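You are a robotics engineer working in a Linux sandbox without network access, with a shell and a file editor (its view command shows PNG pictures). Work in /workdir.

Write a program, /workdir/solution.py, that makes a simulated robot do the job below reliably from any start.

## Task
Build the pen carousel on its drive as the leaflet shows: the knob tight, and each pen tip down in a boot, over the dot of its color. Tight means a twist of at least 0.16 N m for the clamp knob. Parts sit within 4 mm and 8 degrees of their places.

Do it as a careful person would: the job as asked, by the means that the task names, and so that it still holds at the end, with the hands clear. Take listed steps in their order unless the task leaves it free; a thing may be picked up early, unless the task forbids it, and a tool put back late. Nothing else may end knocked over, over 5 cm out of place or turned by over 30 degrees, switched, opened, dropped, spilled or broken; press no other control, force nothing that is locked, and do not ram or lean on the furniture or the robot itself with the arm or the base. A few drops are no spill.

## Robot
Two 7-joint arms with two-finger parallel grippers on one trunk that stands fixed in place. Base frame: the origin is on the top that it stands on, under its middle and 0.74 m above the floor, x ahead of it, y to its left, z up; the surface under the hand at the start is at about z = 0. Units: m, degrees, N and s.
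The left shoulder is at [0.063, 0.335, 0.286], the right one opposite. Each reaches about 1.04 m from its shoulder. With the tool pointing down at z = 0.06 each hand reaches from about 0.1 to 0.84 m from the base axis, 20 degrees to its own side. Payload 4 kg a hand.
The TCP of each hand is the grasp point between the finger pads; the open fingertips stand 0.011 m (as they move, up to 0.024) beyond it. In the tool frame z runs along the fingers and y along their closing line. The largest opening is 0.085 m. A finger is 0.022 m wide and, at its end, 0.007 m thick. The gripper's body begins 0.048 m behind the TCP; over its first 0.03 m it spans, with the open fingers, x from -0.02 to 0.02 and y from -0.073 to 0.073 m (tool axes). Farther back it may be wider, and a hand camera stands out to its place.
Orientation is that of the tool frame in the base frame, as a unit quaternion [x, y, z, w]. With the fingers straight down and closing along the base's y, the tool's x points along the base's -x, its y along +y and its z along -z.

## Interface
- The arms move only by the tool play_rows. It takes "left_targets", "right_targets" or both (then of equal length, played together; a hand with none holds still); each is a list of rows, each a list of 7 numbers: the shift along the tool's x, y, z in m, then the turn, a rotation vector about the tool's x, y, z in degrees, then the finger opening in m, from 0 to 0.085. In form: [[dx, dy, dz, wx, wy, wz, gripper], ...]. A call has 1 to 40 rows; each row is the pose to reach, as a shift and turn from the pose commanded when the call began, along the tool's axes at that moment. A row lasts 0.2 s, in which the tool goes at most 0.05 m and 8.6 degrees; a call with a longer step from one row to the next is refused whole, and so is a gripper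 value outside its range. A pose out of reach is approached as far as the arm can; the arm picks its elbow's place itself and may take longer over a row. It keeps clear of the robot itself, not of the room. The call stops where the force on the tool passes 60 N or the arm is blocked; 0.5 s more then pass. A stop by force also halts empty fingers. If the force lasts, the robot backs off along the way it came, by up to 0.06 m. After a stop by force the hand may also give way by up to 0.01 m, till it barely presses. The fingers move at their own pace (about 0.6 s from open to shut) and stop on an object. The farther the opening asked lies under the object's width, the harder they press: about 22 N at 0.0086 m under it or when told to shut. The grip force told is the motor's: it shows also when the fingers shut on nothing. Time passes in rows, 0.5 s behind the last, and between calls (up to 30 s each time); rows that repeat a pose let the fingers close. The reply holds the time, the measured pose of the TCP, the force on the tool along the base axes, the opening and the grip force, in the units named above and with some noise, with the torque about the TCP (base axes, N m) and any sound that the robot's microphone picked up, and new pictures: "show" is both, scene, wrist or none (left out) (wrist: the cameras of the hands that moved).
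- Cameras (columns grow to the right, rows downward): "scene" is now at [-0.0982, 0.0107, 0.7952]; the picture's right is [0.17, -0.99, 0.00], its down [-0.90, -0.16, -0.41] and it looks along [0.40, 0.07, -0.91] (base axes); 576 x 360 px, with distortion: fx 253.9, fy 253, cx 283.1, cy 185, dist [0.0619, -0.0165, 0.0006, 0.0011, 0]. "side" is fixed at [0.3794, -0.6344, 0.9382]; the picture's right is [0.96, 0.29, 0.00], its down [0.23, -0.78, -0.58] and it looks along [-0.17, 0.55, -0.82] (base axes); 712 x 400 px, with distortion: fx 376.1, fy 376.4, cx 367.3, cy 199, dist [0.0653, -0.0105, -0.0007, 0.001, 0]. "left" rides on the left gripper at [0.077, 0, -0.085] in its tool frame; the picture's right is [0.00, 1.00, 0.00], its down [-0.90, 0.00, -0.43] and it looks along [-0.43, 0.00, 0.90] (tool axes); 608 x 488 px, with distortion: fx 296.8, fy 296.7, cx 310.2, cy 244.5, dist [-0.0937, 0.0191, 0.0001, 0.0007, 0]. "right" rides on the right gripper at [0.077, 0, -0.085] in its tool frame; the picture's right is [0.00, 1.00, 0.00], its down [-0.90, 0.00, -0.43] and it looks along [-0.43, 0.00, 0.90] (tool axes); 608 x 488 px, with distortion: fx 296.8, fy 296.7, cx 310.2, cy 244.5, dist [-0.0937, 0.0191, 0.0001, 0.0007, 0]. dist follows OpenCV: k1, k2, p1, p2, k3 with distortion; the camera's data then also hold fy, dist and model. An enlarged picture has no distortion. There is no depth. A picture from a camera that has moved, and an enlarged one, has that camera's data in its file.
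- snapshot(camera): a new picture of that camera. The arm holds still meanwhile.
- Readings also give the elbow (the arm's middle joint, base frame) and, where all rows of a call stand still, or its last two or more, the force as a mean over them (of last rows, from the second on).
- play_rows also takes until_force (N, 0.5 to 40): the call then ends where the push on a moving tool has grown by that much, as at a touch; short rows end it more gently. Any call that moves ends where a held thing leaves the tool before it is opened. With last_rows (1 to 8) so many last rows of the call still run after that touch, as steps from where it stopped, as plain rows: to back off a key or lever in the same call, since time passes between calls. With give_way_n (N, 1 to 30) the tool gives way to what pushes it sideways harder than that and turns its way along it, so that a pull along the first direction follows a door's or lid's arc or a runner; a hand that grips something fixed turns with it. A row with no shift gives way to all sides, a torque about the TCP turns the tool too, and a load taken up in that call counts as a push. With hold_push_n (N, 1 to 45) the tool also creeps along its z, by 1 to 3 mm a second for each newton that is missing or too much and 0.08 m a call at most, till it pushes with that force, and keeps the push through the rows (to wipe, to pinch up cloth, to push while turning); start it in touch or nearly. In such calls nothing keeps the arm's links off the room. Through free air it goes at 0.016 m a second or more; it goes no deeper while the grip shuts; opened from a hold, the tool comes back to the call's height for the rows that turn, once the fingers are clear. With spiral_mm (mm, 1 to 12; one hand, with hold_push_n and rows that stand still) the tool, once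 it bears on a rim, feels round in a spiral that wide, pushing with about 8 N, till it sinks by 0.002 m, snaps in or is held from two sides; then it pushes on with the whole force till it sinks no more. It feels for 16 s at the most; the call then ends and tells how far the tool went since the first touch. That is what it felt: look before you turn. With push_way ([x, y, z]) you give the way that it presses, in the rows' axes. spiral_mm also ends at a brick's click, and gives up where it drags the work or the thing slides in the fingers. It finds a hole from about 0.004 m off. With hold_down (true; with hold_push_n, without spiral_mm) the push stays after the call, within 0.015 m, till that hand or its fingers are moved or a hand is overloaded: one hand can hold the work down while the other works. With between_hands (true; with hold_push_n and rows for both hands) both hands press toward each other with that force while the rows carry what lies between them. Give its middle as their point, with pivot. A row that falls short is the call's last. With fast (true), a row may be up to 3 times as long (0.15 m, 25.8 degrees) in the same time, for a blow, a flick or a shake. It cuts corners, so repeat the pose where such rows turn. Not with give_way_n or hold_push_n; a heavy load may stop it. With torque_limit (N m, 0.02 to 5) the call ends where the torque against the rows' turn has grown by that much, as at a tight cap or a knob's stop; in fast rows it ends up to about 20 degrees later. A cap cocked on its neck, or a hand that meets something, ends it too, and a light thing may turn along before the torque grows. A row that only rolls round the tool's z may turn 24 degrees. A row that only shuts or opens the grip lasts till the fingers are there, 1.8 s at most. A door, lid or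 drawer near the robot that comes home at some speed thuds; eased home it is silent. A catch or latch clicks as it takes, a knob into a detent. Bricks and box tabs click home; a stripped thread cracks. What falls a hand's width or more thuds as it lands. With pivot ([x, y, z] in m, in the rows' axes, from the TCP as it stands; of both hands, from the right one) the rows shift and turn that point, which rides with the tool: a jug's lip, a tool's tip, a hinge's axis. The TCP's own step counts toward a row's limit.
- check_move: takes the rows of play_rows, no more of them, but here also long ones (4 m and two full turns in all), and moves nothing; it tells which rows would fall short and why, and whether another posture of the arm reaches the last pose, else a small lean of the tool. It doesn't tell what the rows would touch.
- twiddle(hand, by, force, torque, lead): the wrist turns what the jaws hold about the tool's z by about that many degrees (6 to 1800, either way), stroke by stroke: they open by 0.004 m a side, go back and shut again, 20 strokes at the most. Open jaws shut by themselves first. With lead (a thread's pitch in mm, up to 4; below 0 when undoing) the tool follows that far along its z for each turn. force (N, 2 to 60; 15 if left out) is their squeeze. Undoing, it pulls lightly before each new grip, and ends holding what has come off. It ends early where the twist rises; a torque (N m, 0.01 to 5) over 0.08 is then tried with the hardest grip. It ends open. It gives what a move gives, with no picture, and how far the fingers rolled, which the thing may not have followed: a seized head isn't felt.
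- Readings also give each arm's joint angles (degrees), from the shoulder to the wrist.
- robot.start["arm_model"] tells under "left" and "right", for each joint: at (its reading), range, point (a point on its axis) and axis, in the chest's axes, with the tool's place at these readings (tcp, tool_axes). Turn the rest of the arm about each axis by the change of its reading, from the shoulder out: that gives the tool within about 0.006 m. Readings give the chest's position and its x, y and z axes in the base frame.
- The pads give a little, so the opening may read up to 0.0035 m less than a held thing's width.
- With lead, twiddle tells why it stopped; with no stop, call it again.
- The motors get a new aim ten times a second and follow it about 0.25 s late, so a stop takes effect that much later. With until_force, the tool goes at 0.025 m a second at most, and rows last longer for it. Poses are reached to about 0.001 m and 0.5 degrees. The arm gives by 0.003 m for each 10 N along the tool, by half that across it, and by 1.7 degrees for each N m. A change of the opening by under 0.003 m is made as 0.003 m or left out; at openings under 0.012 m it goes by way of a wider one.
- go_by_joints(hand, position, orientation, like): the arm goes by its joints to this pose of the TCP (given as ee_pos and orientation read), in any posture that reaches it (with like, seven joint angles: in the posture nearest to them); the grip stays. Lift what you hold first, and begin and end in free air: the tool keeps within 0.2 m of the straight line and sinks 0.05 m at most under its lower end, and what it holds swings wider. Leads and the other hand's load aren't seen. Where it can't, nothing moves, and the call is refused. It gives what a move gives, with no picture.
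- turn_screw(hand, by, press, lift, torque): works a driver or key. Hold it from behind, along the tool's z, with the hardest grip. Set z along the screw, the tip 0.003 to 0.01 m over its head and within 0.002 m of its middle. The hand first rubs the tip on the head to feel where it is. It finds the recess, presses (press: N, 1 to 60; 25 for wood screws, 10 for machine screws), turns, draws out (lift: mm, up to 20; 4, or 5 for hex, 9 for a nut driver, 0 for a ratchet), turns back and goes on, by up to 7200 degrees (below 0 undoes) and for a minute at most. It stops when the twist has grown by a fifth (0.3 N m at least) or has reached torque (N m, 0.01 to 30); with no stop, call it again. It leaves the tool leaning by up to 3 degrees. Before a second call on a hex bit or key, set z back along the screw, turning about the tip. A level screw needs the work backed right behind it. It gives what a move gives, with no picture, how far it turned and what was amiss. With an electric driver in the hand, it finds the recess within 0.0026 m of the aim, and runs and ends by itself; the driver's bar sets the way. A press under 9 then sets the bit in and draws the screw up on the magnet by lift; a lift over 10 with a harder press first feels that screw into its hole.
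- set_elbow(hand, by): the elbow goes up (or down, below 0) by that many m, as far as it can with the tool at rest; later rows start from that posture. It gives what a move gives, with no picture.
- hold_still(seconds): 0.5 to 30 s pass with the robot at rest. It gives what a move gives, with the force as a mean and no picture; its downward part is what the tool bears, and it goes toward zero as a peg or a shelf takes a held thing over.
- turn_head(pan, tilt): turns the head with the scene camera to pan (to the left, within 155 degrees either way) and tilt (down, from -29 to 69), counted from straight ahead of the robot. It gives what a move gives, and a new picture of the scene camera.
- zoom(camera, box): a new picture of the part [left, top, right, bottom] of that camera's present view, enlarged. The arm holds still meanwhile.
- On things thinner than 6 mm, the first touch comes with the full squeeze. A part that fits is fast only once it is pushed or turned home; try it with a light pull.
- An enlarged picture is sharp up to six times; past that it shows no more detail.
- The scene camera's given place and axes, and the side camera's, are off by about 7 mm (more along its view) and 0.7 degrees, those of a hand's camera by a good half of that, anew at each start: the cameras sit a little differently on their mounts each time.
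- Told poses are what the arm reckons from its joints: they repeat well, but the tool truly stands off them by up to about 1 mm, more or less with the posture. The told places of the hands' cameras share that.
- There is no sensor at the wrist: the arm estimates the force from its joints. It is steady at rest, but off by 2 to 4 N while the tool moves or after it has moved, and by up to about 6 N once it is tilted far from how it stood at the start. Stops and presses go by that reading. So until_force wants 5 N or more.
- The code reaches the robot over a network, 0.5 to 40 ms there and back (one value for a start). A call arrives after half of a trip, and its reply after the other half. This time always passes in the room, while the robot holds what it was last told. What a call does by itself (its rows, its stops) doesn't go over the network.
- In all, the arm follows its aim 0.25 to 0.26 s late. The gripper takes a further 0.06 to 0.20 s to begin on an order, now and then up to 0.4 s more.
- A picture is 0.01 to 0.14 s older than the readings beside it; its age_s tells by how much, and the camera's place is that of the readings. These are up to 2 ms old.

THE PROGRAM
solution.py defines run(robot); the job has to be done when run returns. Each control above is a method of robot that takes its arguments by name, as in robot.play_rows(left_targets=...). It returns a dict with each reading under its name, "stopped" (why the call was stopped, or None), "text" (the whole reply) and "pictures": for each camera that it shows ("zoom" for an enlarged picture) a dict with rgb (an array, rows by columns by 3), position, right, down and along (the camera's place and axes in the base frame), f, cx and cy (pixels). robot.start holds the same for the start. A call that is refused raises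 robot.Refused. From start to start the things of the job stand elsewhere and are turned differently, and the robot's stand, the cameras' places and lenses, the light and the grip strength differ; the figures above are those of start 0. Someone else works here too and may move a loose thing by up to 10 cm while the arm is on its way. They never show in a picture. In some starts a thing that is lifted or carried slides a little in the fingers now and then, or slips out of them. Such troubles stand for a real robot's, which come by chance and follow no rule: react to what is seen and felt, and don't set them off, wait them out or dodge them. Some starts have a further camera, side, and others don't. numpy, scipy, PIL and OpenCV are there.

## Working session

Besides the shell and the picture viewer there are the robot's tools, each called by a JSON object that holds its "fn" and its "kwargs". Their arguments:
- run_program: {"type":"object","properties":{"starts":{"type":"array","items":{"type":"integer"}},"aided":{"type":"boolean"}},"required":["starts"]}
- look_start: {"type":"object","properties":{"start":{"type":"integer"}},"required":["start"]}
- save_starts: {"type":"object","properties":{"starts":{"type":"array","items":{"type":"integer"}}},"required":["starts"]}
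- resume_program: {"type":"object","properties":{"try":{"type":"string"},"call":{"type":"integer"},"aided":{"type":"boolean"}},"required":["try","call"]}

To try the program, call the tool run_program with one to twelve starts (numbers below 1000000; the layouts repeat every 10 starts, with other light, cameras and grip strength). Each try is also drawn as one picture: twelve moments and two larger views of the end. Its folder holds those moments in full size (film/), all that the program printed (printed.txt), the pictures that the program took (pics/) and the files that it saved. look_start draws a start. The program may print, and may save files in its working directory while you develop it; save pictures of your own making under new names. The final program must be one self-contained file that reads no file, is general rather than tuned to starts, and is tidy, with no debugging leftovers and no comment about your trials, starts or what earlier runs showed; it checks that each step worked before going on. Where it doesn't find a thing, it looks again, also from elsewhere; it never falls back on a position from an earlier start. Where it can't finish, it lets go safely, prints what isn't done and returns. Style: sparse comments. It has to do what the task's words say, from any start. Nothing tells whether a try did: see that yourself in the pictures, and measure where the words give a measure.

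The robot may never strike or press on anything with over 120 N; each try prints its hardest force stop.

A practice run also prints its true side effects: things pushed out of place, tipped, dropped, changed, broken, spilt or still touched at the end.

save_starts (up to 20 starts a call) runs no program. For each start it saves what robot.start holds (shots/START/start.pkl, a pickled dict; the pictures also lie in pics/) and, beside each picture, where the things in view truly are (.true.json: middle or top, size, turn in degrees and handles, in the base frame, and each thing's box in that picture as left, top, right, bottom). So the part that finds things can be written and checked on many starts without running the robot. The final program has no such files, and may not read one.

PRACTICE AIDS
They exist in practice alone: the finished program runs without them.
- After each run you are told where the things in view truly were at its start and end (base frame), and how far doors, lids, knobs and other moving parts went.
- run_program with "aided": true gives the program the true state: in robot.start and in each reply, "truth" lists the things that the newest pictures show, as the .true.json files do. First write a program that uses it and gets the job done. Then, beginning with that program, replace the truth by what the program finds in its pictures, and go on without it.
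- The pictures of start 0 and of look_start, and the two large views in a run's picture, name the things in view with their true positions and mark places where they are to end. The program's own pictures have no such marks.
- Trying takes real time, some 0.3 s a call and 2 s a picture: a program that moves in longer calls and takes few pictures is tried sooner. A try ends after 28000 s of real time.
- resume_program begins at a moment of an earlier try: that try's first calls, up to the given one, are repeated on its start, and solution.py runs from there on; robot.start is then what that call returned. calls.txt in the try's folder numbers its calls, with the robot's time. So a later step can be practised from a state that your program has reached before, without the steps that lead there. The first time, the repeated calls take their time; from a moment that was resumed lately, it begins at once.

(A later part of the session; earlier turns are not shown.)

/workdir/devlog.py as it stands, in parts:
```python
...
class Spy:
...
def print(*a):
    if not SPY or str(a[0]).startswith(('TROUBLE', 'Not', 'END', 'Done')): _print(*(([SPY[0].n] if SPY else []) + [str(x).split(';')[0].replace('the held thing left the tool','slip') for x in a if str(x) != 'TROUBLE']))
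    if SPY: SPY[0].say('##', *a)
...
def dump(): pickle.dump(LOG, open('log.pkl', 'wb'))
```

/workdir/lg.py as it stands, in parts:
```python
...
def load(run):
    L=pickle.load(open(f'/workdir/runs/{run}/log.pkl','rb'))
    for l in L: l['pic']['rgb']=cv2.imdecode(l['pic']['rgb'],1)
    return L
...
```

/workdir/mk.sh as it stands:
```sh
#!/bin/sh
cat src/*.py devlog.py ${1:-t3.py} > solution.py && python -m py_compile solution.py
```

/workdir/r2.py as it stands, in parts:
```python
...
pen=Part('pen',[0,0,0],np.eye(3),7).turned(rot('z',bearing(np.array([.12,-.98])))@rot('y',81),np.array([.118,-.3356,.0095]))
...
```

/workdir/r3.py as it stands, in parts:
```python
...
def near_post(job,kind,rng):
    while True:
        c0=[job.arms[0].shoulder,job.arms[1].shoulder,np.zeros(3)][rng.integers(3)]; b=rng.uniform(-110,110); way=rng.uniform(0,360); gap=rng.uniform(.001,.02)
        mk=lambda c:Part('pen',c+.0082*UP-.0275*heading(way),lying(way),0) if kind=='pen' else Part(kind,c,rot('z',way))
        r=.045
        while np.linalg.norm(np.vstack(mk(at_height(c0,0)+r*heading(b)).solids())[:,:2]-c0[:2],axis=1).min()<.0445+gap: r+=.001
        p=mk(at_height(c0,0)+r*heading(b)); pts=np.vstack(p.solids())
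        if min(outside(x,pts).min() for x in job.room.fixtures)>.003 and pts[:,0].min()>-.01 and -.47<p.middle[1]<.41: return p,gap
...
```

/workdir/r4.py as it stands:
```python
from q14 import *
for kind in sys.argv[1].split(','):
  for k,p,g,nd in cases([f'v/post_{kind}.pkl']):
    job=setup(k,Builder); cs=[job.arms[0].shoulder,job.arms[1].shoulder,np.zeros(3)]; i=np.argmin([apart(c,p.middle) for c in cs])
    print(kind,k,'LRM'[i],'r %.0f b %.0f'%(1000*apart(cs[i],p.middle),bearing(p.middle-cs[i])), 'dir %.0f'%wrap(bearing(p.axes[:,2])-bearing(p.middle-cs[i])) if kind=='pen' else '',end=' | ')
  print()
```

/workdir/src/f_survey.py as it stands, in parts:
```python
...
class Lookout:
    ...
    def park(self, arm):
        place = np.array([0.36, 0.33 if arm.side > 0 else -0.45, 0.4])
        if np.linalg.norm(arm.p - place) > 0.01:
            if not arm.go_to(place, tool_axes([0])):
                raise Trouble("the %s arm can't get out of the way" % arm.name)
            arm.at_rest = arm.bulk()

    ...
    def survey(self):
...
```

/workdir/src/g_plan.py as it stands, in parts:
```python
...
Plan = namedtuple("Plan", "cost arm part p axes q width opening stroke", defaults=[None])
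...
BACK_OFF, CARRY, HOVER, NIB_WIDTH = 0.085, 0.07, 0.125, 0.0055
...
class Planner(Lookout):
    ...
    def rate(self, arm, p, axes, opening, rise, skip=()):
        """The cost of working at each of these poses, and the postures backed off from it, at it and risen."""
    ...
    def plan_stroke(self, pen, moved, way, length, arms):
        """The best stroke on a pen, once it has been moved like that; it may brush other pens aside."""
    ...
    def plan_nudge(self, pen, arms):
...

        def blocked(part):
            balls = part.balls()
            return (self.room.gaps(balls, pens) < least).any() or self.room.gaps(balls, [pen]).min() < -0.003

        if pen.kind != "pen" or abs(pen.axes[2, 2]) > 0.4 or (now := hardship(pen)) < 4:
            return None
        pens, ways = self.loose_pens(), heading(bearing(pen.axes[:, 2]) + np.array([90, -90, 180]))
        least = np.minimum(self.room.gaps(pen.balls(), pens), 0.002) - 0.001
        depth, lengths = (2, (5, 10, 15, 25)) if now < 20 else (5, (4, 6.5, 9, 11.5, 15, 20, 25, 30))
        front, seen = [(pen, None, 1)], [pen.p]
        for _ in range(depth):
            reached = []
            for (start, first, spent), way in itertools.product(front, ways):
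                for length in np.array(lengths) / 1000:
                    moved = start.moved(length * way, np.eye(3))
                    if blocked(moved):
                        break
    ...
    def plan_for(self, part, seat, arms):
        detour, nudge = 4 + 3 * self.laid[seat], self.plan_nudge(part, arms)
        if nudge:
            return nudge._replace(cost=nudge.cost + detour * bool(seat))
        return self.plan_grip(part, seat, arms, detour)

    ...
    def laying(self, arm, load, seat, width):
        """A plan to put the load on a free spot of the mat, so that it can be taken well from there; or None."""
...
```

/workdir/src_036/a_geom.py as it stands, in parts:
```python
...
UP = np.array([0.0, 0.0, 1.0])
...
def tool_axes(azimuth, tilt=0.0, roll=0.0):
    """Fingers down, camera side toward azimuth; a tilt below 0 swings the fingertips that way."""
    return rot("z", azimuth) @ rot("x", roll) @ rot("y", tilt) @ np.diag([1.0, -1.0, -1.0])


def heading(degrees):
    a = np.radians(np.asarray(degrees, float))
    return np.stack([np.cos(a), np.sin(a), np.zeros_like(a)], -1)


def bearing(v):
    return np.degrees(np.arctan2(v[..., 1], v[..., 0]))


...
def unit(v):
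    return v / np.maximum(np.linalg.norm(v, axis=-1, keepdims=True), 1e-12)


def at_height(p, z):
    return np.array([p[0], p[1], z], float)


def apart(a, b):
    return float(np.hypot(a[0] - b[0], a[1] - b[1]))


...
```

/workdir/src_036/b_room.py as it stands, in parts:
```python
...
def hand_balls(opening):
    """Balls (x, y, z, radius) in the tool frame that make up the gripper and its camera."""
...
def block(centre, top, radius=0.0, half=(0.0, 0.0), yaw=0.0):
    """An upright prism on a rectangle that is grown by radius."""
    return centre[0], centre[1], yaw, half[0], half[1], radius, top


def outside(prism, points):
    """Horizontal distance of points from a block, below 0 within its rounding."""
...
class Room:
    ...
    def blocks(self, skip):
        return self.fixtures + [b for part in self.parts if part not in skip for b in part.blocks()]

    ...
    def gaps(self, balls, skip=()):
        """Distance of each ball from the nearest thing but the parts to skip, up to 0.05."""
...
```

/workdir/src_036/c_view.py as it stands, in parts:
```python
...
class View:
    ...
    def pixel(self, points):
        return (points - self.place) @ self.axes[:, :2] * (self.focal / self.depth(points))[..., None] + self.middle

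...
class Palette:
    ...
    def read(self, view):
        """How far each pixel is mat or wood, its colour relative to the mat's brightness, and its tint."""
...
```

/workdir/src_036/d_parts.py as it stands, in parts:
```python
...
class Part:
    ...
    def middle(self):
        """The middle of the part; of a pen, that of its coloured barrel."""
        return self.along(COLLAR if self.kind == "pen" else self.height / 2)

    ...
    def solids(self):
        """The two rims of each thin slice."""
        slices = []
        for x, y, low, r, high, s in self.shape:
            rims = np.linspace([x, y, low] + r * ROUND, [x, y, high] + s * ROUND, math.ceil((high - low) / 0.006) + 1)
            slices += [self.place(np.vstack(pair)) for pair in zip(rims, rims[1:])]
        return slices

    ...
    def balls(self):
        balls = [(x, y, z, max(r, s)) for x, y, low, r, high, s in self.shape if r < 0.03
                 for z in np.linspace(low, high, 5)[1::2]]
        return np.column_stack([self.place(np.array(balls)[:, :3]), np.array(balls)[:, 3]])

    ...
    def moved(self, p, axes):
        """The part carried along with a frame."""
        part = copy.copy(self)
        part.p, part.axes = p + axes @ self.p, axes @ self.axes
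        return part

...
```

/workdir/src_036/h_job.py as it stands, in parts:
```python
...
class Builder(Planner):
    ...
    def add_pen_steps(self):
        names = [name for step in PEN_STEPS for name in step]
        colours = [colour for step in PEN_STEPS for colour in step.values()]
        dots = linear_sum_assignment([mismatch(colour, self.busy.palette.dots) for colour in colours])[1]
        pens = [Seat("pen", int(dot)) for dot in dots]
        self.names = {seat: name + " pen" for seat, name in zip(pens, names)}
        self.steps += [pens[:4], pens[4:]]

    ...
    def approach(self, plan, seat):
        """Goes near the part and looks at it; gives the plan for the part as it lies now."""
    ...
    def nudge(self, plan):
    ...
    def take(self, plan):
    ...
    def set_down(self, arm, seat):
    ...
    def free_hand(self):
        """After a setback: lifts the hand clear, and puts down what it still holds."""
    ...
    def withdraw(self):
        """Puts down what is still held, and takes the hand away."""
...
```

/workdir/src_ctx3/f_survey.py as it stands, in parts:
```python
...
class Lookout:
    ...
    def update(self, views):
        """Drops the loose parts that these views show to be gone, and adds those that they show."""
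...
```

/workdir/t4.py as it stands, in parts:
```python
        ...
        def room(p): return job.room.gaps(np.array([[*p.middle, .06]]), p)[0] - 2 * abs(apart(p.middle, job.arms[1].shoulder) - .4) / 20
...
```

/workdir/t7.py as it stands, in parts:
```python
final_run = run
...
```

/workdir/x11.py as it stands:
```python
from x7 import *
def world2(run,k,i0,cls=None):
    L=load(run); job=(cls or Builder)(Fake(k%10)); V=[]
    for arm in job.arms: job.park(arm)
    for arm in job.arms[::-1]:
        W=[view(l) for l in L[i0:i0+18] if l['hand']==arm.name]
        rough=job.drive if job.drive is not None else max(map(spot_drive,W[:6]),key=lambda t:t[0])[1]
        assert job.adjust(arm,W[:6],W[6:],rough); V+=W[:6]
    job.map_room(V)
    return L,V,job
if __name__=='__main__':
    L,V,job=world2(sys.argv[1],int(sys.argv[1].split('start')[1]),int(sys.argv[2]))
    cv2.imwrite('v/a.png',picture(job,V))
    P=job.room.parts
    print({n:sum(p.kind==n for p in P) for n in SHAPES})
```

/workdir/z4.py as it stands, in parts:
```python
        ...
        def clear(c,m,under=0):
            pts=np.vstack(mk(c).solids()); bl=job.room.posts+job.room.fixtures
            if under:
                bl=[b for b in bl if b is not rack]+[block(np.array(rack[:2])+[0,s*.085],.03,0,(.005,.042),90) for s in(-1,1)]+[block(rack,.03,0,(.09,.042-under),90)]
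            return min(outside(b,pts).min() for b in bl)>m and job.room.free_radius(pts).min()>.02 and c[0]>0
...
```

```bash
cd /workdir && cat > r1.py <<'E'
from x11 import *
import io,contextlib
run='036_start135'
with contextlib.redirect_stdout(io.StringIO()): L,V,job=world2(run,135,0)
a,b=sorted(V,key=lambda v:apart(v.place,[0,0]))[:2]
print(a.place,b.place)
def tri(u,w):
    return least_squares(lambda p:np.r_[a.pixel(p)-u,b.pixel(p)-w],[0,0,.05]).x
print(tri((386,369),(97,374)),tri((453,369),(165,374)))
ims=[]
for v in (a,b):
    im=bgr(v,.55); c=v.pixel(np.zeros(3)).astype(int); ims.append(cv2.resize(im[c[1]-60:488,c[0]-100:c[0]+100][:100+0*1+60],None,fx=3,fy=3,interpolation=cv2.INTER_CUBIC)[:440])
cv2.imwrite('v/a.png',np.hstack([i[:min(j.shape[0] for j in ims)] for i in ims]))
E
python3 r1.py; grep -n "hunt pen" runs/022_start84/trace.txt | head -3; grep -B6 -m1 "hunt pen" runs/022_start84/trace.txt | cut -c1-120
```

```text
[0.2584 0.0813 0.4104] [ 0.2581 -0.1488  0.4072]
[0.0731 0.027  0.0937] [ 0.0725 -0.0269  0.0927]
849:## hunt pen 3 [ 0.3164 -0.0744  0.04  ] 3
870:## hunt pen 3 [ 0.0446 -0.0472  0.01  ] 3
982:## hunt pen 3 [ 0.0446 -0.0474  0.01  ] 3
613 go_b r 1268+1.7 [ 0.3481 -0.1013  0.1938] q [ 26  20  -1 108 -16  60 -58] F [-0.2, 0.7, 2.5] w 0.0097 0.0   
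614 zoom r [203, 117, 418, 289] # 167
615 go_b r 1273+4.9 [ 0.3232 -0.0334  0.1943] q [52 28 -2 93  8 72 23] F [-1.2, -0.1, 0.4] w 0.0097 0.1   
616 zoom r [205, 117, 419, 289] # 168
617 go_b r 1280+6.3 [ 0.278  -0.0885  0.1943] q [ 51   4  -5 129  15  36 132] F [0.5, 1.1, 1.6] w 0.0097 0.0   
618 zoom r [204, 116, 418, 288] # 169
## hunt pen 3 [ 0.3164 -0.0744  0.04  ] 3
```

View /workdir/v/a.png

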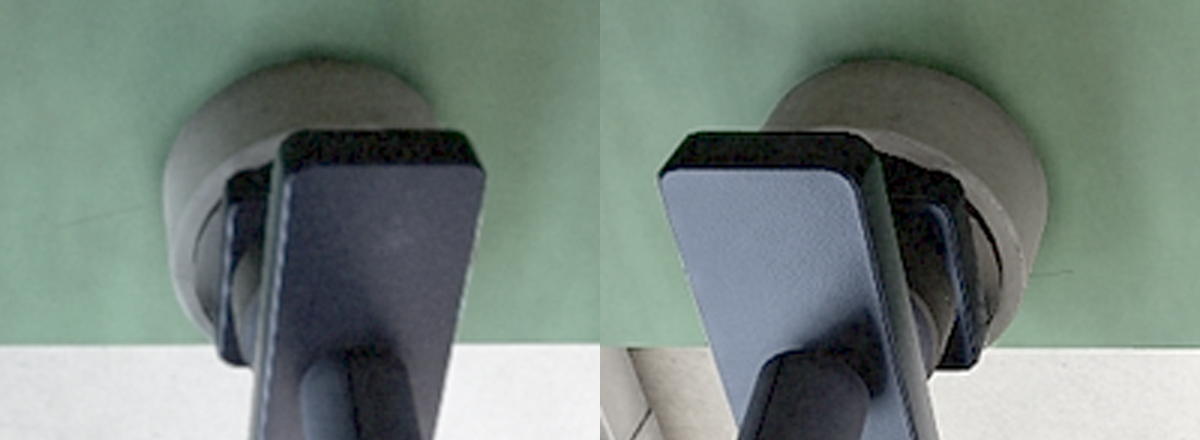

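```bash
cd /workdir && cat >> r1.py <<'E'
def z(v,u): return v.pixel(np.zeros(3)).astype(int)+np.array(u)/3-[100,60]
for u,w in (((287,170),(60,173)),((485,170),(258,173)),((283,133),(87,133)),((467,133),(268,133)),((300,365),(160,360)),((410,365),(268,360))): print(tri(z(a,u),z(b,w)))
E
python3 r1.py; python3 -c "
import pickle
for k in range(10):
    s=pickle.load(open(f'/workdir/shots/{k}/start.pkl','rb')); print(k,s.get('head pan, tilt'),s['chest position'],s['pictures']['scene']['position'])"; grep -n "posts" src/*.py | cut -c1-150
```

```text
[0.2584 0.0813 0.4104] [ 0.2581 -0.1488  0.4072]
[0.0731 0.027  0.0937] [ 0.0725 -0.0269  0.0927]
[0.0685 0.025  0.1039]
[ 0.0686 -0.0269  0.104 ]
[0.0702 0.024  0.0868]
[ 0.0709 -0.0255  0.0881]
[0.002  0.0151 0.102 ]
[ 0.0027 -0.0167  0.1028]
0 [9.9, 66.1] [-0.0001, 0.0002, 0.2859] [-0.0982  0.0107  0.7952]
1 [-1.2, 67.0] [0.0, -0.0, 0.2858] [-0.0987 -0.0014  0.7942]
2 [-4.4, 64.6] [0.0, 0.0, 0.2858] [-0.0955 -0.005   0.7969]
3 [-16.3, 65.0] [0.0, -0.0, 0.2857] [-0.0984 -0.0181  0.7964]
4 [-7.2, 61.7] [0.0, -0.0001, 0.2859] [-0.092  -0.0085  0.8003]
5 [-13.6, 60.4] [-0.0001, -0.0003, 0.2857] [-0.0917 -0.0165  0.8018]
6 [-11.6, 61.5] [-0.0001, 0.0, 0.2859] [-0.0926 -0.0138  0.8005]
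7 [-8.1, 67.5] [-0.0001, 0.0, 0.2858] [-0.1    -0.0085  0.7936]
8 [-11.0, 63.6] [0.0001, 0.0001, 0.2858] [-0.0936 -0.0129  0.7949]
9 [-4.2, 63.4] [-0.0, 0.0, 0.2857] [-0.0938 -0.0048  0.7983]
src/b_room.py:54:    """What stands where: the robot's own posts, the fixtures, the parts, and all ground not seen to be free."""
src/b_room.py:57:        self.posts, self.fixtures, self.parts = [], [], []
src/b_room.py:82:        for prisms in (self.posts, self.blocks(skip)):
src/f_survey.py:59:        self.room.posts = [block(arm.shoulder, 0.33, 0.046) for arm in self.arms] + [mast_and_back]
src/f_survey.py:158:        solids = [hull(prism) for prism in self.room.posts]
src/f_survey.py:163:        return detect(*sight, self.room.posts + [b for b in self.room.fixtures if b[6] > 0.02], kinds)
src/f_survey.py:218:        known = view.cover([hull(prism) for prism in room.posts] + alike)
```

```bash
cd /workdir && python3 - <<'E'
def sub(f,a,b):
    s=open(f).read(); assert s.count(a)==1,(f,a,s.count(a)); open(f,'w').write(s.replace(a,b))
sub('src/b_room.py','''        self.posts, self.fixtures, self.parts = [], [], []
''','''        self.posts, self.fixtures, self.parts = [], [], []
        self.mast_plate = block((0.02, 0), 0.095, 0, (0.052, 0.028))
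''')
sub('src/b_room.py','''        for prisms in (self.posts, self.blocks(skip)):
''','''        off_plate = np.maximum([outside(self.mast_plate, flat), np.abs(z - self.mast_plate[6]) - 0.01], 0)
        gap = np.minimum(gap, np.hypot(*off_plate))
        for prisms in (self.posts, self.blocks(skip)):
''')
sub('src/g_plan.py','''        least = np.minimum(self.room.gaps(pen.balls(), pens), 0.002) - 0.001
''','''        least = np.minimum(self.room.gaps(pen.balls(), pens), 0) - 0.001
''')
sub('r3.py',"min()<.0445+gap","min()<(.0445 if c0.any() else .05)+gap")
E
python3 r2.py | head -3; python3 r3.py boot,sleeve,pen 15 1;  python3 r4.py boot,sleeve,pen
```

```text
2 Plan(cost=np.float64(4.679455183837742), arm=<lg.Arm object at 0x7f9537ba4410>, part=<lg.Part object at 0x7f952ebf3ac0>, p=array([ 0.1397, -0.3709,  0.0271]), axes=array([[-0.7019, -0.1215, -0.7019],
       [-0.0859,  0.9926, -0.0859],
       [ 0.7071,  0.    , -0.7071]]), q=array([[  34.6125,   53.4021,   53.068 ,  124.0635,  -22.5748,   66.5881, -134.2269],
boot 60 no grip 10 nothing 10 9s
sleeve 60 no grip 7 nothing 7 11s
pen 60 no grip 11 nothing 3 155s
boot 0 M r 61 b -81  | boot 0 R r 54 b -50  | boot 3 L r 59 b 79  | boot 3 M r 60 b -85  | boot 3 L r 58 b 93  | boot 3 M r 63 b 76  | boot 3 L r 60 b -108  | boot 3 L r 70 b 108  | boot 5 L r 64 b 108  | boot 8 L r 59 b 71  | 
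sleeve 0 M r 66 b -81  | sleeve 3 L r 64 b 79  | sleeve 3 M r 65 b -85  | sleeve 3 L r 62 b 93  | sleeve 3 L r 75 b 108  | sleeve 5 L r 68 b 108  | sleeve 8 L r 64 b 71  | 
pen 3 L r 68 b 97 dir 137 | pen 3 L r 56 b -13 dir 72 | pen 8 L r 73 b 72 dir 169 | 
```

```bash
cd /workdir && cat t7.py; cat > t12.py <<'E'
def post_spot(job,arm,rng,goal):
    r=job.room; load=arm.load; tilts=np.arange(-60,61); rise=(tool_axes(0,tilts)@load.axes[:,2])[:,2]; pen=load.kind=='pen'
    tilt=tilts[(np.abs(rise)+np.abs(tilts)/300).argmin() if pen else rise.argmax()]; hand=hand_balls(arm.width+.006); f0=tool_axes(0,tilt); own=bearing(f0@load.axes[:,2])
    height=max(0.0007-(np.vstack(load.solids())@f0[2]).min(),(1.25*hand[:,3]-hand[:,:3]@f0[2]).max())
    for n in range(600):
        k=rng.integers(3); c0=at_height([job.arms[0].shoulder,job.arms[1].shoulder,np.zeros(3)][k],0); b=rng.uniform(-70,70); R=(.044,.044,.05)[k]
        gap=rng.uniform(.012,.04) if pen else rng.uniform(.002,.008+n*2e-5); c=c0+(R+gap+load.radius)*heading(b)
        f=tool_axes([b+rng.choice([-90,90])+rng.uniform(-15,15)-own if pen else rng.uniform(0,360)],tilt)
        p=(c-f@load.middle)*[1,1,0]+height*UP; laid=load.moved(p[0],f[0])
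        if r.gaps(laid.balls()).min()<.0005 or any(apart(c,q.middle)<.07 for q in r.parts): continue
        cost,q=job.rate(arm,p,f,arm.width+.006,CARRY)
        if cost[0]<4.5 and (not pen or job.plan_stroke(laid,laid,-heading(b),gap-.004,job.arms)):
            goal[:]=c0,R; return Plan(cost[0],arm,laid,p[0],f[0],q[0],arm.width,arm.width+.006)
def run(robot):
    global standing_holds
    robot = Spy(robot); job=Builder(robot); rng=np.random.default_rng(int(robot.start['pictures']['scene']['rgb'].sum())); usual=standing_holds
    try:
        for arm in job.arms: job.park(arm)
        job.survey(); job.add_pen_steps(); r=job.room
        P=lambda k:[p for p in r.parts if p.kind==k]
        standing_holds=lambda part:[h for h in usual(part) if h[1][2,0]>.7 or h[1][2,0]<-.7]
        for part in P('pen')[:3]+P('boot')[:2]+P('sleeve')+P('knob'):
            goal=[]
            try:
                job.free_hand(); job.lost.clear(); plan=job.plan_for(part,None,job.arms)
                if not plan or plan.cost>4.5 or plan.stroke is not None or part not in r.parts: continue
                job.laying=lambda arm,*a:post_spot(job,arm,rng,goal) or Builder.laying(job,arm,*a)
                plan=job.approach(plan,None); job.take(plan); job.set_down(plan.arm,None); part=r.parts[-1]; del job.laying
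                if goal and part.kind=='pen':
                    c0,R=goal
                    def push(pen,arms):
                        way=unit(np.cross(pen.axes[:,2],UP)); way*=np.sign(way@(c0-pen.middle))
                        return job.plan_stroke(pen,pen,way,max(apart(pen.middle,c0)-R-.0082-.004,.002),arms)
                    job.plan_nudge=push; plan=job.approach(push(part,job.arms),None); del job.plan_nudge
                    if plan.stroke is not None: job.nudge(plan)
                if goal: print('END staged',part.kind,part.dot,'gap %.0f'%(1000*(apart(part.middle,goal[0])-goal[1]-part.radius)),part.middle[:2].round(2))
            except Exception as e:
                print('scramble',e); job.__dict__.pop('laying',0); job.__dict__.pop('plan_nudge',0)
        standing_holds=usual; job.withdraw(); robot.start.update({k:v for k,v in robot.last.items() if k!='pictures'})
        final_run(robot)
    finally: dump()
E
sed -i '1i final_run = run' t12.py; ./mk.sh t12.py
```

```text
final_run = run
def hard_spot(job,arm,rng):
    r=job.room; load=arm.load; tilts=np.arange(-60,61); rise=(tool_axes(0,tilts)@load.axes[:,2])[:,2]
    tilt=tilts[rise.argmax() if load.kind!='pen' else (np.abs(rise)+np.abs(tilts)/300).argmin()]
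    hand=hand_balls(arm.width+.004)
    for _ in range(4000):
        c=at_height(job.drive,0)+[0,.1 if load.kind in('boot','wheel') else -.155,0]+.3*np.sqrt(rng.uniform())*heading(rng.uniform(0,360))
        rad=0 if load.kind=='pen' else load.radius-.008
        if c[0]<0 or r.free_radius(c)<.04+rad or min(outside(b,c) for b in r.posts)<.04+rad: continue
        near=min(outside(b,c) for b in (r.rack,r.fixtures[0]))-rad
        if near<.012 or not (near<.035 or min(outside(b,c) for b in r.posts)<.11+rad or r.free_radius(c)<.06+rad or min(apart(c,q.middle)-q.radius for q in r.parts)<.028+rad): continue
        f=tool_axes([rng.uniform(0,360)],tilt)
        height=max(0.0007-(np.vstack(load.solids())@f[0,2]).min(),(1.25*hand[:,3]-hand[:,:3]@f[0,2]).max())
        p=(c-f@load.middle)*[1,1,0]+height*UP; laid=load.moved(p[0],f[0])
        if r.gaps(laid.balls()).min()<.003: continue
        cost,q=job.rate(arm,p,f,arm.width+.006,CARRY)
        if cost[0]<3.5: return Plan(cost[0],arm,laid,p[0],f[0],q[0],arm.width,arm.width+.006)
def scramble(job,rng):
    for arm in job.arms: job.park(arm)
    job.survey(); job.add_pen_steps(); nudger=job.plan_nudge; job.plan_nudge=lambda *a:None
    parts=job.loose_pens()+[p for p in job.loose() if p.kind=='boot'][:3]+[p for p in job.loose() if p.kind not in('pen','boot') and rng.uniform()<.5]
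    job.laying=lambda arm,*a:hard_spot(job,arm,rng)
    def tidy():
        job.free_hand()
        while job.lost: job.find(*job.lost[0]); del job.lost[0]
    for part in sorted(parts,key=lambda p:p.p[1]):
        try:
            tidy(); plan=job.plan_for(part,None,job.arms)
            if not plan or plan.cost>3 or part not in job.room.parts: continue
            plan=job.approach(plan,None); job.take(plan); job.set_down(plan.arm,None)
        except Trouble as e: print('scramble',e)
    for pen in job.loose_pens():
        try:
            tidy(); r=job.room
            for side in rng.permutation([90,-90,180]):
                way=heading(bearing(pen.axes[:,2])+side)
                n=next((n for n in range(40) if r.gaps(pen.moved(n*.001*way,np.eye(3)).balls(),[pen]).min()<.001 or min(outside(b,pen.along(.0275)+n*.001*way) for b in r.posts)<.035),0)
                job.plan_nudge=lambda pen,arms:job.plan_stroke(pen,pen,heading(bearing(pen.axes[:,2])+side),n*.001,arms)
                plan=n>4 and pen in r.parts and job.plan_nudge(pen,job.arms)
                if plan:
                    plan=job.approach(plan,None)
                    if plan.stroke is not None: job.nudge(plan)
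                    break
        except Trouble as e: print('scramble',e)
    job.withdraw()
def run(robot):
    robot = Spy(robot)
    try:
        job=Builder(robot); scramble(job,np.random.default_rng(int(robot.start['pictures']['scene']['rgb'].sum())))
        print('END scramble',len(LOG)); robot.start.update({k:v for k,v in robot.last.items() if k!='pictures'}); del job
        final_run(robot)
    finally: dump()
```

{"fn": "run_program", "kwargs": {"starts": [20,21,23,25,27,28], "aided": true}}

```text
start 20: the program ran to its end; ended at 1261 s after 647 calls; force stops 0; side effects: none; picture: runs/038_start20/film.png
truly, at the start (base frame, m): carousel wheel middle [0.402, 0.28, 0.012], turned -96.0 degrees; rubber boot middle [0.392, -0.106, 0.01], turned -179.0 degrees; rubber boot middle [0.278, 0.223, 0.01], turned 129.0 degrees; rubber boot middle [0.204, 0.172, 0.01], turned 59.0 degrees; rubber boot middle [0.088, 0.145, 0.01], turned 167.0 degrees; rubber boot middle [0.504, -0.044, 0.01], turned -12.0 degrees; rubber boot middle [0.363, 0.143, 0.01], turned -75.0 degrees; rubber boot middle [0.26, 0.283, 0.01], turned -19.0 degrees; rubber boot middle [0.205, 0.334, 0.01], turned 7.0 degrees; spacer sleeve middle [0.408, -0.165, 0.009], turned -179.0 degrees; pen guide middle [0.502, -0.292, 0.01], turned 74.0 degrees; black plotter pen middle [0.303, -0.112, 0.007], turned -82.0 degrees; red plotter pen middle [0.095, -0.148, 0.008], turned 164.0 degrees; green plotter pen middle [0.293, -0.089, 0.007], turned -123.0 degrees; blue plotter pen middle [0.215, 0.068, 0.008], turned 151.0 degrees; purple plotter pen middle [0.141, 0.033, 0.008], turned 95.0 degrees
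truly, at the end (base frame, m): carousel wheel middle [0.316, 0.025, 0.041], turned 180.0 degrees; rubber boot middle [0.346, 0.055, 0.043], turned 152.0 degrees; rubber boot middle [0.039, -0.044, 0.01], turned 113.0 degrees; rubber boot middle [0.358, 0.025, 0.043], turned 23.0 degrees; rubber boot middle [0.274, 0.025, 0.043], turned 140.0 degrees; rubber boot middle [0.316, 0.067, 0.043], turned 49.0 degrees; rubber boot middle [0.286, 0.055, 0.043], turned -44.0 degrees; rubber boot middle [0.316, -0.017, 0.043], turned -78.0 degrees; rubber boot middle [0.286, -0.005, 0.043], turned 54.0 degrees; spacer sleeve middle [0.42, -0.421, 0.009], turned 2.0 degrees; pen guide middle [0.502, -0.292, 0.01], turned 74.0 degrees; black plotter pen middle [0.303, -0.112, 0.007], turned -82.0 degrees; red plotter pen middle [0.487, 0.152, 0.007], turned -92.0 degrees; green plotter pen middle [0.293, -0.089, 0.007], turned -123.0 degrees; blue plotter pen middle [0.124, 0.35, 0.007], turned 58.0 degrees; purple plotter pen middle [0.141, 0.033, 0.008], turned 95.0 degrees
ot
369 the fingers didn't get down to the boot
374 the fingers didn't get down to the boot
380 the fingers didn't get down to the boot
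387 the fingers didn't get down to the boot
393 the fingers didn't get down to the boot
398 the fingers didn't get down to the boot
403 the fingers didn't get down to the boot
408 the fingers didn't get down to the boot
413 the fingers didn't get down to the boot
418 the fingers didn't get down to the boot
423 the fingers didn't get down to the boot
428 the fingers didn't get down to the boot
433 the fingers didn't get down to the boot
439 the fingers didn't get down to the boot
444 the fingers didn't get down to the boot
449 the fingers didn't get down to the boot
454 the fingers didn't get down to the boot
459 the fingers didn't get down to the boot
464 the fingers didn't get down to the boot
470 the fingers didn't get down to the boot
475 the fingers didn't get down to the boot
480 the fingers didn't get down to the boot
485 the fingers didn't get down to the boot
491 the fingers didn't get down to the boot
496 the fingers didn't get down to the boot
501 the fingers didn't get down to the boot
506 the fingers didn't get down to the boot
511 the fingers didn't get down to the boot
517 the fingers didn't get down to the boot
522 the fingers didn't get down to the boot
527 the fingers didn't get down to the boot
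532 the fingers didn't get down to the boot
537 the fingers didn't get down to the boot
542 the fingers didn't get down to the boot
548 the fingers didn't get down to the boot
553 the fingers didn't get down to the boot
558 the fingers didn't get down to the boot
563 the fingers didn't get down to the boot
569 the fingers didn't get down to the boot
576 the fingers didn't get down to the boot
582 the fingers didn't get down to the boot
587 the fingers didn't get down to the boot
592 the fingers didn't get down to the boot
597 the fingers didn't get down to the boot
602 the fingers didn't get down to the boot
607 the fingers didn't get down to the boot
612 the fingers didn't get down to the boot
623 the fingers didn't get down to the boot
628 the fingers didn't get down to the boot
633 the fingers didn't get down to the boot
633 Not done (the fingers didn't get down to the boot). Left to do: fit the boot, fit the sleeve, fit the guide, fit the knob, fit the orange pen, fit the purple pen, fit the blue pen, fit the green pen, fit the yellow pen, fit the brown pen, fit the red pen, fit the black pen, tighten the knob.

start 21: the program ran to its end; ended at 1746 s after 756 calls; force stops 0; side effects: none; picture: runs/038_start21/film.png
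truly, at the start (base frame, m): carousel wheel middle [0.416, 0.243, 0.012], turned -17.0 degrees; rubber boot middle [0.169, 0.156, 0.01], turned -105.0 degrees; rubber boot middle [0.112, 0.211, 0.01], turned -127.0 degrees; rubber boot middle [0.383, 0.049, 0.01], turned 162.0 degrees; rubber boot middle [0.209, 0.309, 0.01], turned 144.0 degrees; rubber boot middle [0.281, -0.126, 0.01], turned 162.0 degrees; rubber boot middle [0.358, 0.393, 0.01], turned 50.0 degrees; rubber boot middle [0.244, 0.217, 0.01], turned 157.0 degrees; rubber boot middle [0.111, 0.066, 0.01], turned -14.0 degrees; spacer sleeve middle [0.411, 0.005, 0.009], turned -43.0 degrees; pen guide middle [0.238, -0.403, 0.01], turned 131.0 degrees; black plotter pen middle [0.155, -0.094, 0.008], turned 88.0 degrees; red plotter pen middle [0.319, -0.243, 0.008], turned -88.0 degrees; green plotter pen middle [0.012, -0.219, 0.008], turned 154.0 degrees; blue plotter pen middle [0.401, -0.041, 0.008], turned -98.0 degrees; purple plotter pen middle [0.289, -0.188, 0.008], turned -59.0 degrees
truly, at the end (base frame, m): carousel wheel middle [0.266, 0.025, 0.041], turned -90.0 degrees; rubber boot middle [0.266, -0.018, 0.043], turned -164.0 degrees; rubber boot middle [0.296, -0.005, 0.043], turned -143.0 degrees; rubber boot middle [0.236, 0.054, 0.043], turned 100.0 degrees; rubber boot middle [0.296, 0.054, 0.043], turned 129.0 degrees; rubber boot middle [0.224, 0.025, 0.043], turned 161.0 degrees; rubber boot middle [0.308, 0.025, 0.043], turned -70.0 degrees; rubber boot middle [0.266, 0.067, 0.043], turned 173.0 degrees; rubber boot middle [0.236, -0.005, 0.043], turned -29.0 degrees; spacer sleeve middle [0.266, 0.025, 0.062], turned -54.0 degrees; pen guide middle [0.266, 0.025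, 0.08], turned -179.0 degrees; black plotter pen middle [0.224, 0.024, 0.07], turned 161.0 degrees; red plotter pen middle [0.237, -0.005, 0.07], turned -169.0 degrees; green plotter pen middle [0.267, -0.016, 0.07], turned -153.0 degrees; blue plotter pen middle [0.296, -0.004, 0.07], turned -138.0 degrees; purple plotter pen middle [0.308, 0.025, 0.07], turned -92.0 degrees
165 END staged knob None gap 6 [ 0.07 -0.02]
387 the knob isn't where it was
586 stopped in row 5 (left hand): slip
687 Done: the carousel is built and the knob is tight.

start 23: the program ran to its end; ended at 1601 s after 828 calls; force stops 0; side effects: none; picture: runs/038_start23/film.png
truly, at the start (base frame, m): carousel wheel middle [0.405, 0.199, 0.012], turned 120.0 degrees; rubber boot middle [0.205, -0.071, 0.01], turned -69.0 degrees; rubber boot middle [0.301, 0.347, 0.01], turned 62.0 degrees; rubber boot middle [0.361, 0.085, 0.01], turned -155.0 degrees; rubber boot middle [0.199, 0.152, 0.01], turned 98.0 degrees; rubber boot middle [0.177, 0.023, 0.01], turned 50.0 degrees; rubber boot middle [0.522, -0.124, 0.01], turned 162.0 degrees; rubber boot middle [0.406, 0.086, 0.01], turned 79.0 degrees; rubber boot middle [0.175, -0.034, 0.01], turned 33.0 degrees; spacer sleeve middle [0.17, -0.339, 0.009], turned -120.0 degrees; pen guide middle [0.464, -0.334, 0.01], turned 136.0 degrees; black plotter pen middle [0.475, -0.042, 0.008], turned 96.0 degrees; red plotter pen middle [0.358, -0.173, 0.008], turned -1.0 degrees; green plotter pen middle [0.322, -0.387, 0.008], turned 129.0 degrees; blue plotter pen middle [0.134, -0.126, 0.008], turned 174.0 degrees; purple plotter pen middle [0.21, -0.416, 0.008], turned 90.0 degrees
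truly, at the end (base frame, m): carousel wheel middle [0.316, -0.025, 0.041], turned 90.0 degrees; rubber boot middle [0.286, 0.005, 0.043], turned -68.0 degrees; rubber boot middle [0.358, -0.025, 0.043], turned 61.0 degrees; rubber boot middle [0.316, 0.017, 0.043], turned -124.0 degrees; rubber boot middle [0.346, 0.005, 0.043], turned 68.0 degrees; rubber boot middle [0.286, -0.054, 0.043], turned 6.0 degrees; rubber boot middle [0.345, -0.055, 0.043], turned -125.0 degrees; rubber boot middle [0.315, -0.067, 0.043], turned 111.0 degrees; rubber boot middle [0.274, -0.024, 0.043], turned 21.0 degrees; spacer sleeve middle [0.317, -0.025, 0.062], turned -60.0 degrees; pen guide middle [0.316, -0.025, 0.08], turned 180.0 degrees; black plotter pen middle [0.475, -0.042, 0.008], turned 96.0 degrees; red plotter pen middle [0.358, -0.173, 0.008], turned -1.0 degrees; green plotter pen middle [0.322, -0.387, 0.008], turned 129.0 degrees; blue plotter pen middle [0.394, 0.469, 0.008], turned -120.0 degrees; purple plotter pen middle [0.211, 0.278, 0.007], turned 28.0 degrees
153 END staged sleeve None gap 7 [0.06 0.04]
168 END staged knob None gap 5 [0.11 0.29]
391 the knob isn't where it was
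416 the fingers didn't get down to the knob
421 the fingers didn't get down to the knob
426 the fingers didn't get down to the knob
431 the fingers didn't get down to the knob
436 the fingers didn't get down to the knob
441 the fingers didn't get down to the knob
446 the fingers didn't get down to the knob
451 the fingers didn't get down to the knob
456 the fingers didn't get down to the knob
461 the fingers didn't get down to the knob
466 the fingers didn't get down to the knob
471 the fingers didn't get down to the knob
474 the knob isn't where it was
529 the knob isn't where it was
580 the fingers have no room at the knob
668 the knob isn't in sight
728 there is no good grip on the knob
729 the fingers have no room at the knob
788 the knob isn't where it was
788 Not done (the knob isn't where it was). Left to do: fit the knob, fit the orange pen, fit the purple pen, fit the blue pen, fit the green pen, fit the yellow pen, fit the brown pen, fit the red pen, fit the black pen, tighten the knob.

start 25: the program ran to its end; ended at 1401 s after 715 calls; force stops 0; side effects: none; picture: runs/038_start25/film.png
truly, at the start (base frame, m): carousel wheel middle [0.341, 0.339, 0.012], turned -149.0 degrees; rubber boot middle [0.452, 0.002, 0.01], turned 173.0 degrees; rubber boot middle [0.459, 0.09, 0.01], turned 163.0 degrees; rubber boot middle [0.168, 0.005, 0.01], turned -9.0 degrees; rubber boot middle [0.386, 0.098, 0.01], turned 28.0 degrees; rubber boot middle [0.292, 0.111, 0.01], turned 165.0 degrees; rubber boot middle [0.522, -0.039, 0.01], turned 159.0 degrees; rubber boot middle [0.435, -0.039, 0.01], turned 3.0 degrees; rubber boot middle [0.149, 0.223, 0.01], turned 70.0 degrees; spacer sleeve middle [0.199, -0.166, 0.009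], turned 119.0 degrees; pen guide middle [0.403, -0.289, 0.01], turned -28.0 degrees; black plotter pen middle [0.391, -0.174, 0.008], turned 132.0 degrees; red plotter pen middle [0.209, -0.317, 0.008], turned 8.0 degrees; green plotter pen middle [0.122, -0.02, 0.008], turned -15.0 degrees; blue plotter pen middle [0.134, -0.231, 0.008], turned -35.0 degrees; purple plotter pen middle [0.43, -0.43, 0.008], turned -147.0 degrees
truly, at the end (base frame, m): carousel wheel middle [0.316, -0.025, 0.041], turned 90.0 degrees; rubber boot middle [0.286, 0.004, 0.043], turned 173.0 degrees; rubber boot middle [0.028, 0.056, 0.01], turned 46.0 degrees; rubber boot middle [0.316, 0.017, 0.043], turned -38.0 degrees; rubber boot middle [0.358, -0.025, 0.043], turned 69.0 degrees; rubber boot middle [0.346, 0.005, 0.043], turned -179.0 degrees; rubber boot middle [0.287, -0.055, 0.043], turned 174.0 degrees; rubber boot middle [0.274, -0.025, 0.043], turned 19.0 degrees; rubber boot middle [0.317, -0.067, 0.043], turned 26.0 degrees; spacer sleeve middle [0.175, -0.252, 0.009], turned 119.0 degrees; pen guide middle [0.403, -0.289, 0.01], turned -28.0 degrees; black plotter pen middle [0.391, -0.174, 0.008], turned 132.0 degrees; red plotter pen middle [0.445, 0.204, 0.007], turned 121.0 degrees; green plotter pen middle [0.122, -0.02, 0.008], turned -15.0 degrees; blue plotter pen middle [0.134, -0.231, 0.008], turned -35.0 degrees; purple plotter pen middle [0.454, -0.455, 0.008], turned -151.0 degrees
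't get down to the boot
329 there is no good grip on the boot
330 the fingers have no room at the boot
359 the fingers didn't get down to the boot
364 the fingers didn't get down to the boot
369 the fingers didn't get down to the boot
378 the fingers didn't get down to the boot
383 the fingers didn't get down to the boot
388 the fingers didn't get down to the boot
393 the fingers didn't get down to the boot
398 the fingers didn't get down to the boot
407 the fingers didn't get down to the boot
412 the fingers didn't get down to the boot
417 the fingers didn't get down to the boot
422 the fingers didn't get down to the boot
427 the fingers didn't get down to the boot
432 the fingers didn't get down to the boot
441 the fingers didn't get down to the boot
446 the fingers didn't get down to the boot
451 the fingers didn't get down to the boot
456 the fingers didn't get down to the boot
461 the fingers didn't get down to the boot
466 the fingers didn't get down to the boot
471 the fingers didn't get down to the boot
476 the fingers didn't get down to the boot
481 the fingers didn't get down to the boot
486 the fingers didn't get down to the boot
489 there is no good grip on the boot
490 the fingers have no room at the boot
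522 the fingers have no room at the boot
556 the fingers didn't get down to the boot
566 the fingers didn't get down to the boot
573 the fingers didn't get down to the boot
582 the fingers didn't get down to the boot
591 the fingers didn't get down to the boot
596 the fingers didn't get down to the boot
601 the fingers didn't get down to the boot
610 the fingers didn't get down to the boot
615 the fingers didn't get down to the boot
625 the fingers didn't get down to the boot
632 the fingers didn't get down to the boot
637 the fingers didn't get down to the boot
642 the fingers didn't get down to the boot
647 the fingers didn't get down to the boot
656 the fingers didn't get down to the boot
661 the fingers didn't get down to the boot
666 the fingers didn't get down to the boot
671 the fingers didn't get down to the boot
680 the fingers didn't get down to the boot
685 the fingers didn't get down to the boot
694 the fingers didn't get down to the boot
694 Not done (the fingers didn't get down to the boot). Left to do: fit the boot, fit the sleeve, fit the guide, fit the knob, fit the orange pen, fit the purple pen, fit the blue pen, fit the green pen, fit the yellow pen, fit the brown pen, fit the red pen, fit the black pen, tighten the knob.

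start 27: the program ran to its end; ended at 1410 s after 707 calls; force stops 0; side effects: none; picture: runs/038_start27/film.png
truly, at the start (base frame, m): carousel wheel middle [0.399, 0.086, 0.012], turned -165.0 degrees; rubber boot middle [0.253, 0.246, 0.01], turned 8.0 degrees; rubber boot middle [0.475, -0.06, 0.01], turned -89.0 degrees; rubber boot middle [0.235, 0.048, 0.01], turned 130.0 degrees; rubber boot middle [0.127, 0.039, 0.01], turned -14.0 degrees; rubber boot middle [0.415, -0.202, 0.01], turned 59.0 degrees; rubber boot middle [0.446, -0.022, 0.01], turned 20.0 degrees; rubber boot middle [0.305, 0.194, 0.01], turned -176.0 degrees; rubber boot middle [0.439, 0.222, 0.01], turned 179.0 degrees; spacer sleeve middle [0.345, -0.203, 0.009], turned 18.0 degrees; pen guide middle [0.348, -0.295, 0.01], turned 179.0 degrees; black plotter pen middle [0.379, -0.068, 0.008], turned 50.0 degrees; red plotter pen middle [0.135, -0.159, 0.008], turned 90.0 degrees; green plotter pen middle [0.124, -0.046, 0.008], turned 124.0 degrees; blue plotter pen middle [0.018, -0.103, 0.008], turned -58.0 degrees; purple plotter pen middle [0.184, -0.422, 0.007], turned 90.0 degrees
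truly, at the end (base frame, m): carousel wheel middle [0.266, -0.075, 0.041], turned -180.0 degrees; rubber boot middle [0.308, -0.075, 0.043], turned 8.0 degrees; rubber boot middle [0.236, -0.045, 0.043], turned -59.0 degrees; rubber boot middle [0.266, -0.117, 0.043], turned 130.0 degrees; rubber boot middle [0.237, -0.105, 0.043], turned -148.0 degrees; rubber boot middle [0.296, -0.105, 0.043], turned 135.0 degrees; rubber boot middle [0.224, -0.075, 0.043], turned 35.0 degrees; rubber boot middle [0.266, -0.033, 0.043], turned 66.0 degrees; rubber boot middle [0.296, -0.046, 0.043], turned 178.0 degrees; spacer sleeve middle [0.266, -0.075, 0.062], turned 68.0 degrees; pen guide middle [0.266, -0.075, 0.08], turned -90.0 degrees; black plotter pen middle [0.379, -0.068, 0.008], turned 50.0 degrees; red plotter pen middle [0.45, 0.32, 0.007], turned 153.0 degrees; green plotter pen middle [0.124, -0.046, 0.008], turned 124.0 degrees; blue plotter pen middle [0.324, 0.329, 0.008], turned 90.0 degrees; purple plotter pen middle [0.184, -0.422, 0.007], turned 90.0 degrees
93 END staged boot None gap 8 [ 0.07 -0.  ]
133 END staged sleeve None gap 7 [ 0.1  -0.28]
151 END staged knob None gap 4 [0.09 0.27]
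372 the knob isn't where it was
409 the knob isn't where it was
435 the knob doesn't seem to sit right
450 stopped in row 2 (left hand): slip
472 stopped in row 3 (left hand): slip
484 the knob isn't where it was
500 stopped in row 3 (left hand): slip
515 stopped in row 3 (left hand): slip
537 stopped in row 3 (left hand): slip
551 the fingers didn't get the knob
559 stopped in row 3 (left hand): slip
581 stopped in row 3 (left hand): slip
596 stopped in row 3 (left hand): slip
618 stopped in row 3 (left hand): slip
630 the knob isn't where it was
646 stopped in row 3 (left hand): slip
658 the knob isn't where it was
674 stopped in row 3 (left hand): slip
696 stopped in row 3 (left hand): slip
696 Not done (stopped in row 3 (left hand): slip

start 28: the program ran to its end; ended at 1579 s after 717 calls; force stops 0; side effects: none; picture: runs/038_start28/film.png
truly, at the start (base frame, m): carousel wheel middle [0.392, 0.195, 0.012], turned 167.0 degrees; rubber boot middle [0.25, 0.142, 0.01], turned -14.0 degrees; rubber boot middle [0.287, 0.295, 0.01], turned -151.0 degrees; rubber boot middle [0.151, 0.227, 0.01], turned 110.0 degrees; rubber boot middle [0.092, 0.125, 0.01], turned -53.0 degrees; rubber boot middle [0.182, -0.047, 0.01], turned 15.0 degrees; rubber boot middle [0.547, 0.161, 0.01], turned 64.0 degrees; rubber boot middle [0.395, 0.049, 0.01], turned 84.0 degrees; rubber boot middle [0.297, 0.074, 0.01], turned 3.0 degrees; spacer sleeve middle [0.525, 0.068, 0.009], turned -142.0 degrees; pen guide middle [0.404, -0.296, 0.01], turned 5.0 degrees; black plotter pen middle [0.25, -0.436, 0.008], turned 79.0 degrees; red plotter pen middle [0.161, -0.111, 0.008], turned -8.0 degrees; green plotter pen middle [0.421, -0.437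, 0.008], turned 157.0 degrees; blue plotter pen middle [0.514, -0.277, 0.008], turned -176.0 degrees; purple plotter pen middle [0.097, -0.215, 0.008], turned 92.0 degrees
truly, at the end (base frame, m): carousel wheel middle [0.316, -0.075, 0.041], turned 90.0 degrees; rubber boot middle [0.358, -0.075, 0.043], turned 168.0 degrees; rubber boot middle [0.345, -0.045, 0.043], turned -152.0 degrees; rubber boot middle [0.316, -0.117, 0.043], turned 98.0 degrees; rubber boot middle [0.286, -0.045, 0.043], turned -157.0 degrees; rubber boot middle [0.274, -0.075, 0.043], turned 16.0 degrees; rubber boot middle [0.316, -0.033, 0.043], turned -53.0 degrees; rubber boot middle [0.345, -0.104, 0.043], turned 39.0 degrees; rubber boot middle [0.286, -0.105, 0.043], turned 22.0 degrees; spacer sleeve middle [0.316, -0.075, 0.062], turned -51.0 degrees; pen guide middle [0.316, -0.075, 0.08], turned 1.0 degrees; black plotter pen middle [0.274, -0.076, 0.07], turned -180.0 degrees; red plotter pen middle [0.287, -0.105, 0.07], turned 63.0 degrees; green plotter pen middle [0.317, -0.117, 0.07], turned -163.0 degrees; blue plotter pen middle [0.346, -0.104, 0.07], turned -145.0 degrees; purple plotter pen middle [0.358, -0.074, 0.07], turned -104.0 degrees
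101 END staged boot None gap 8 [ 0.06 -0.02]
595 stopped in row 4 (right hand): slip
663 Done: the carousel is built and the knob is tight.
```

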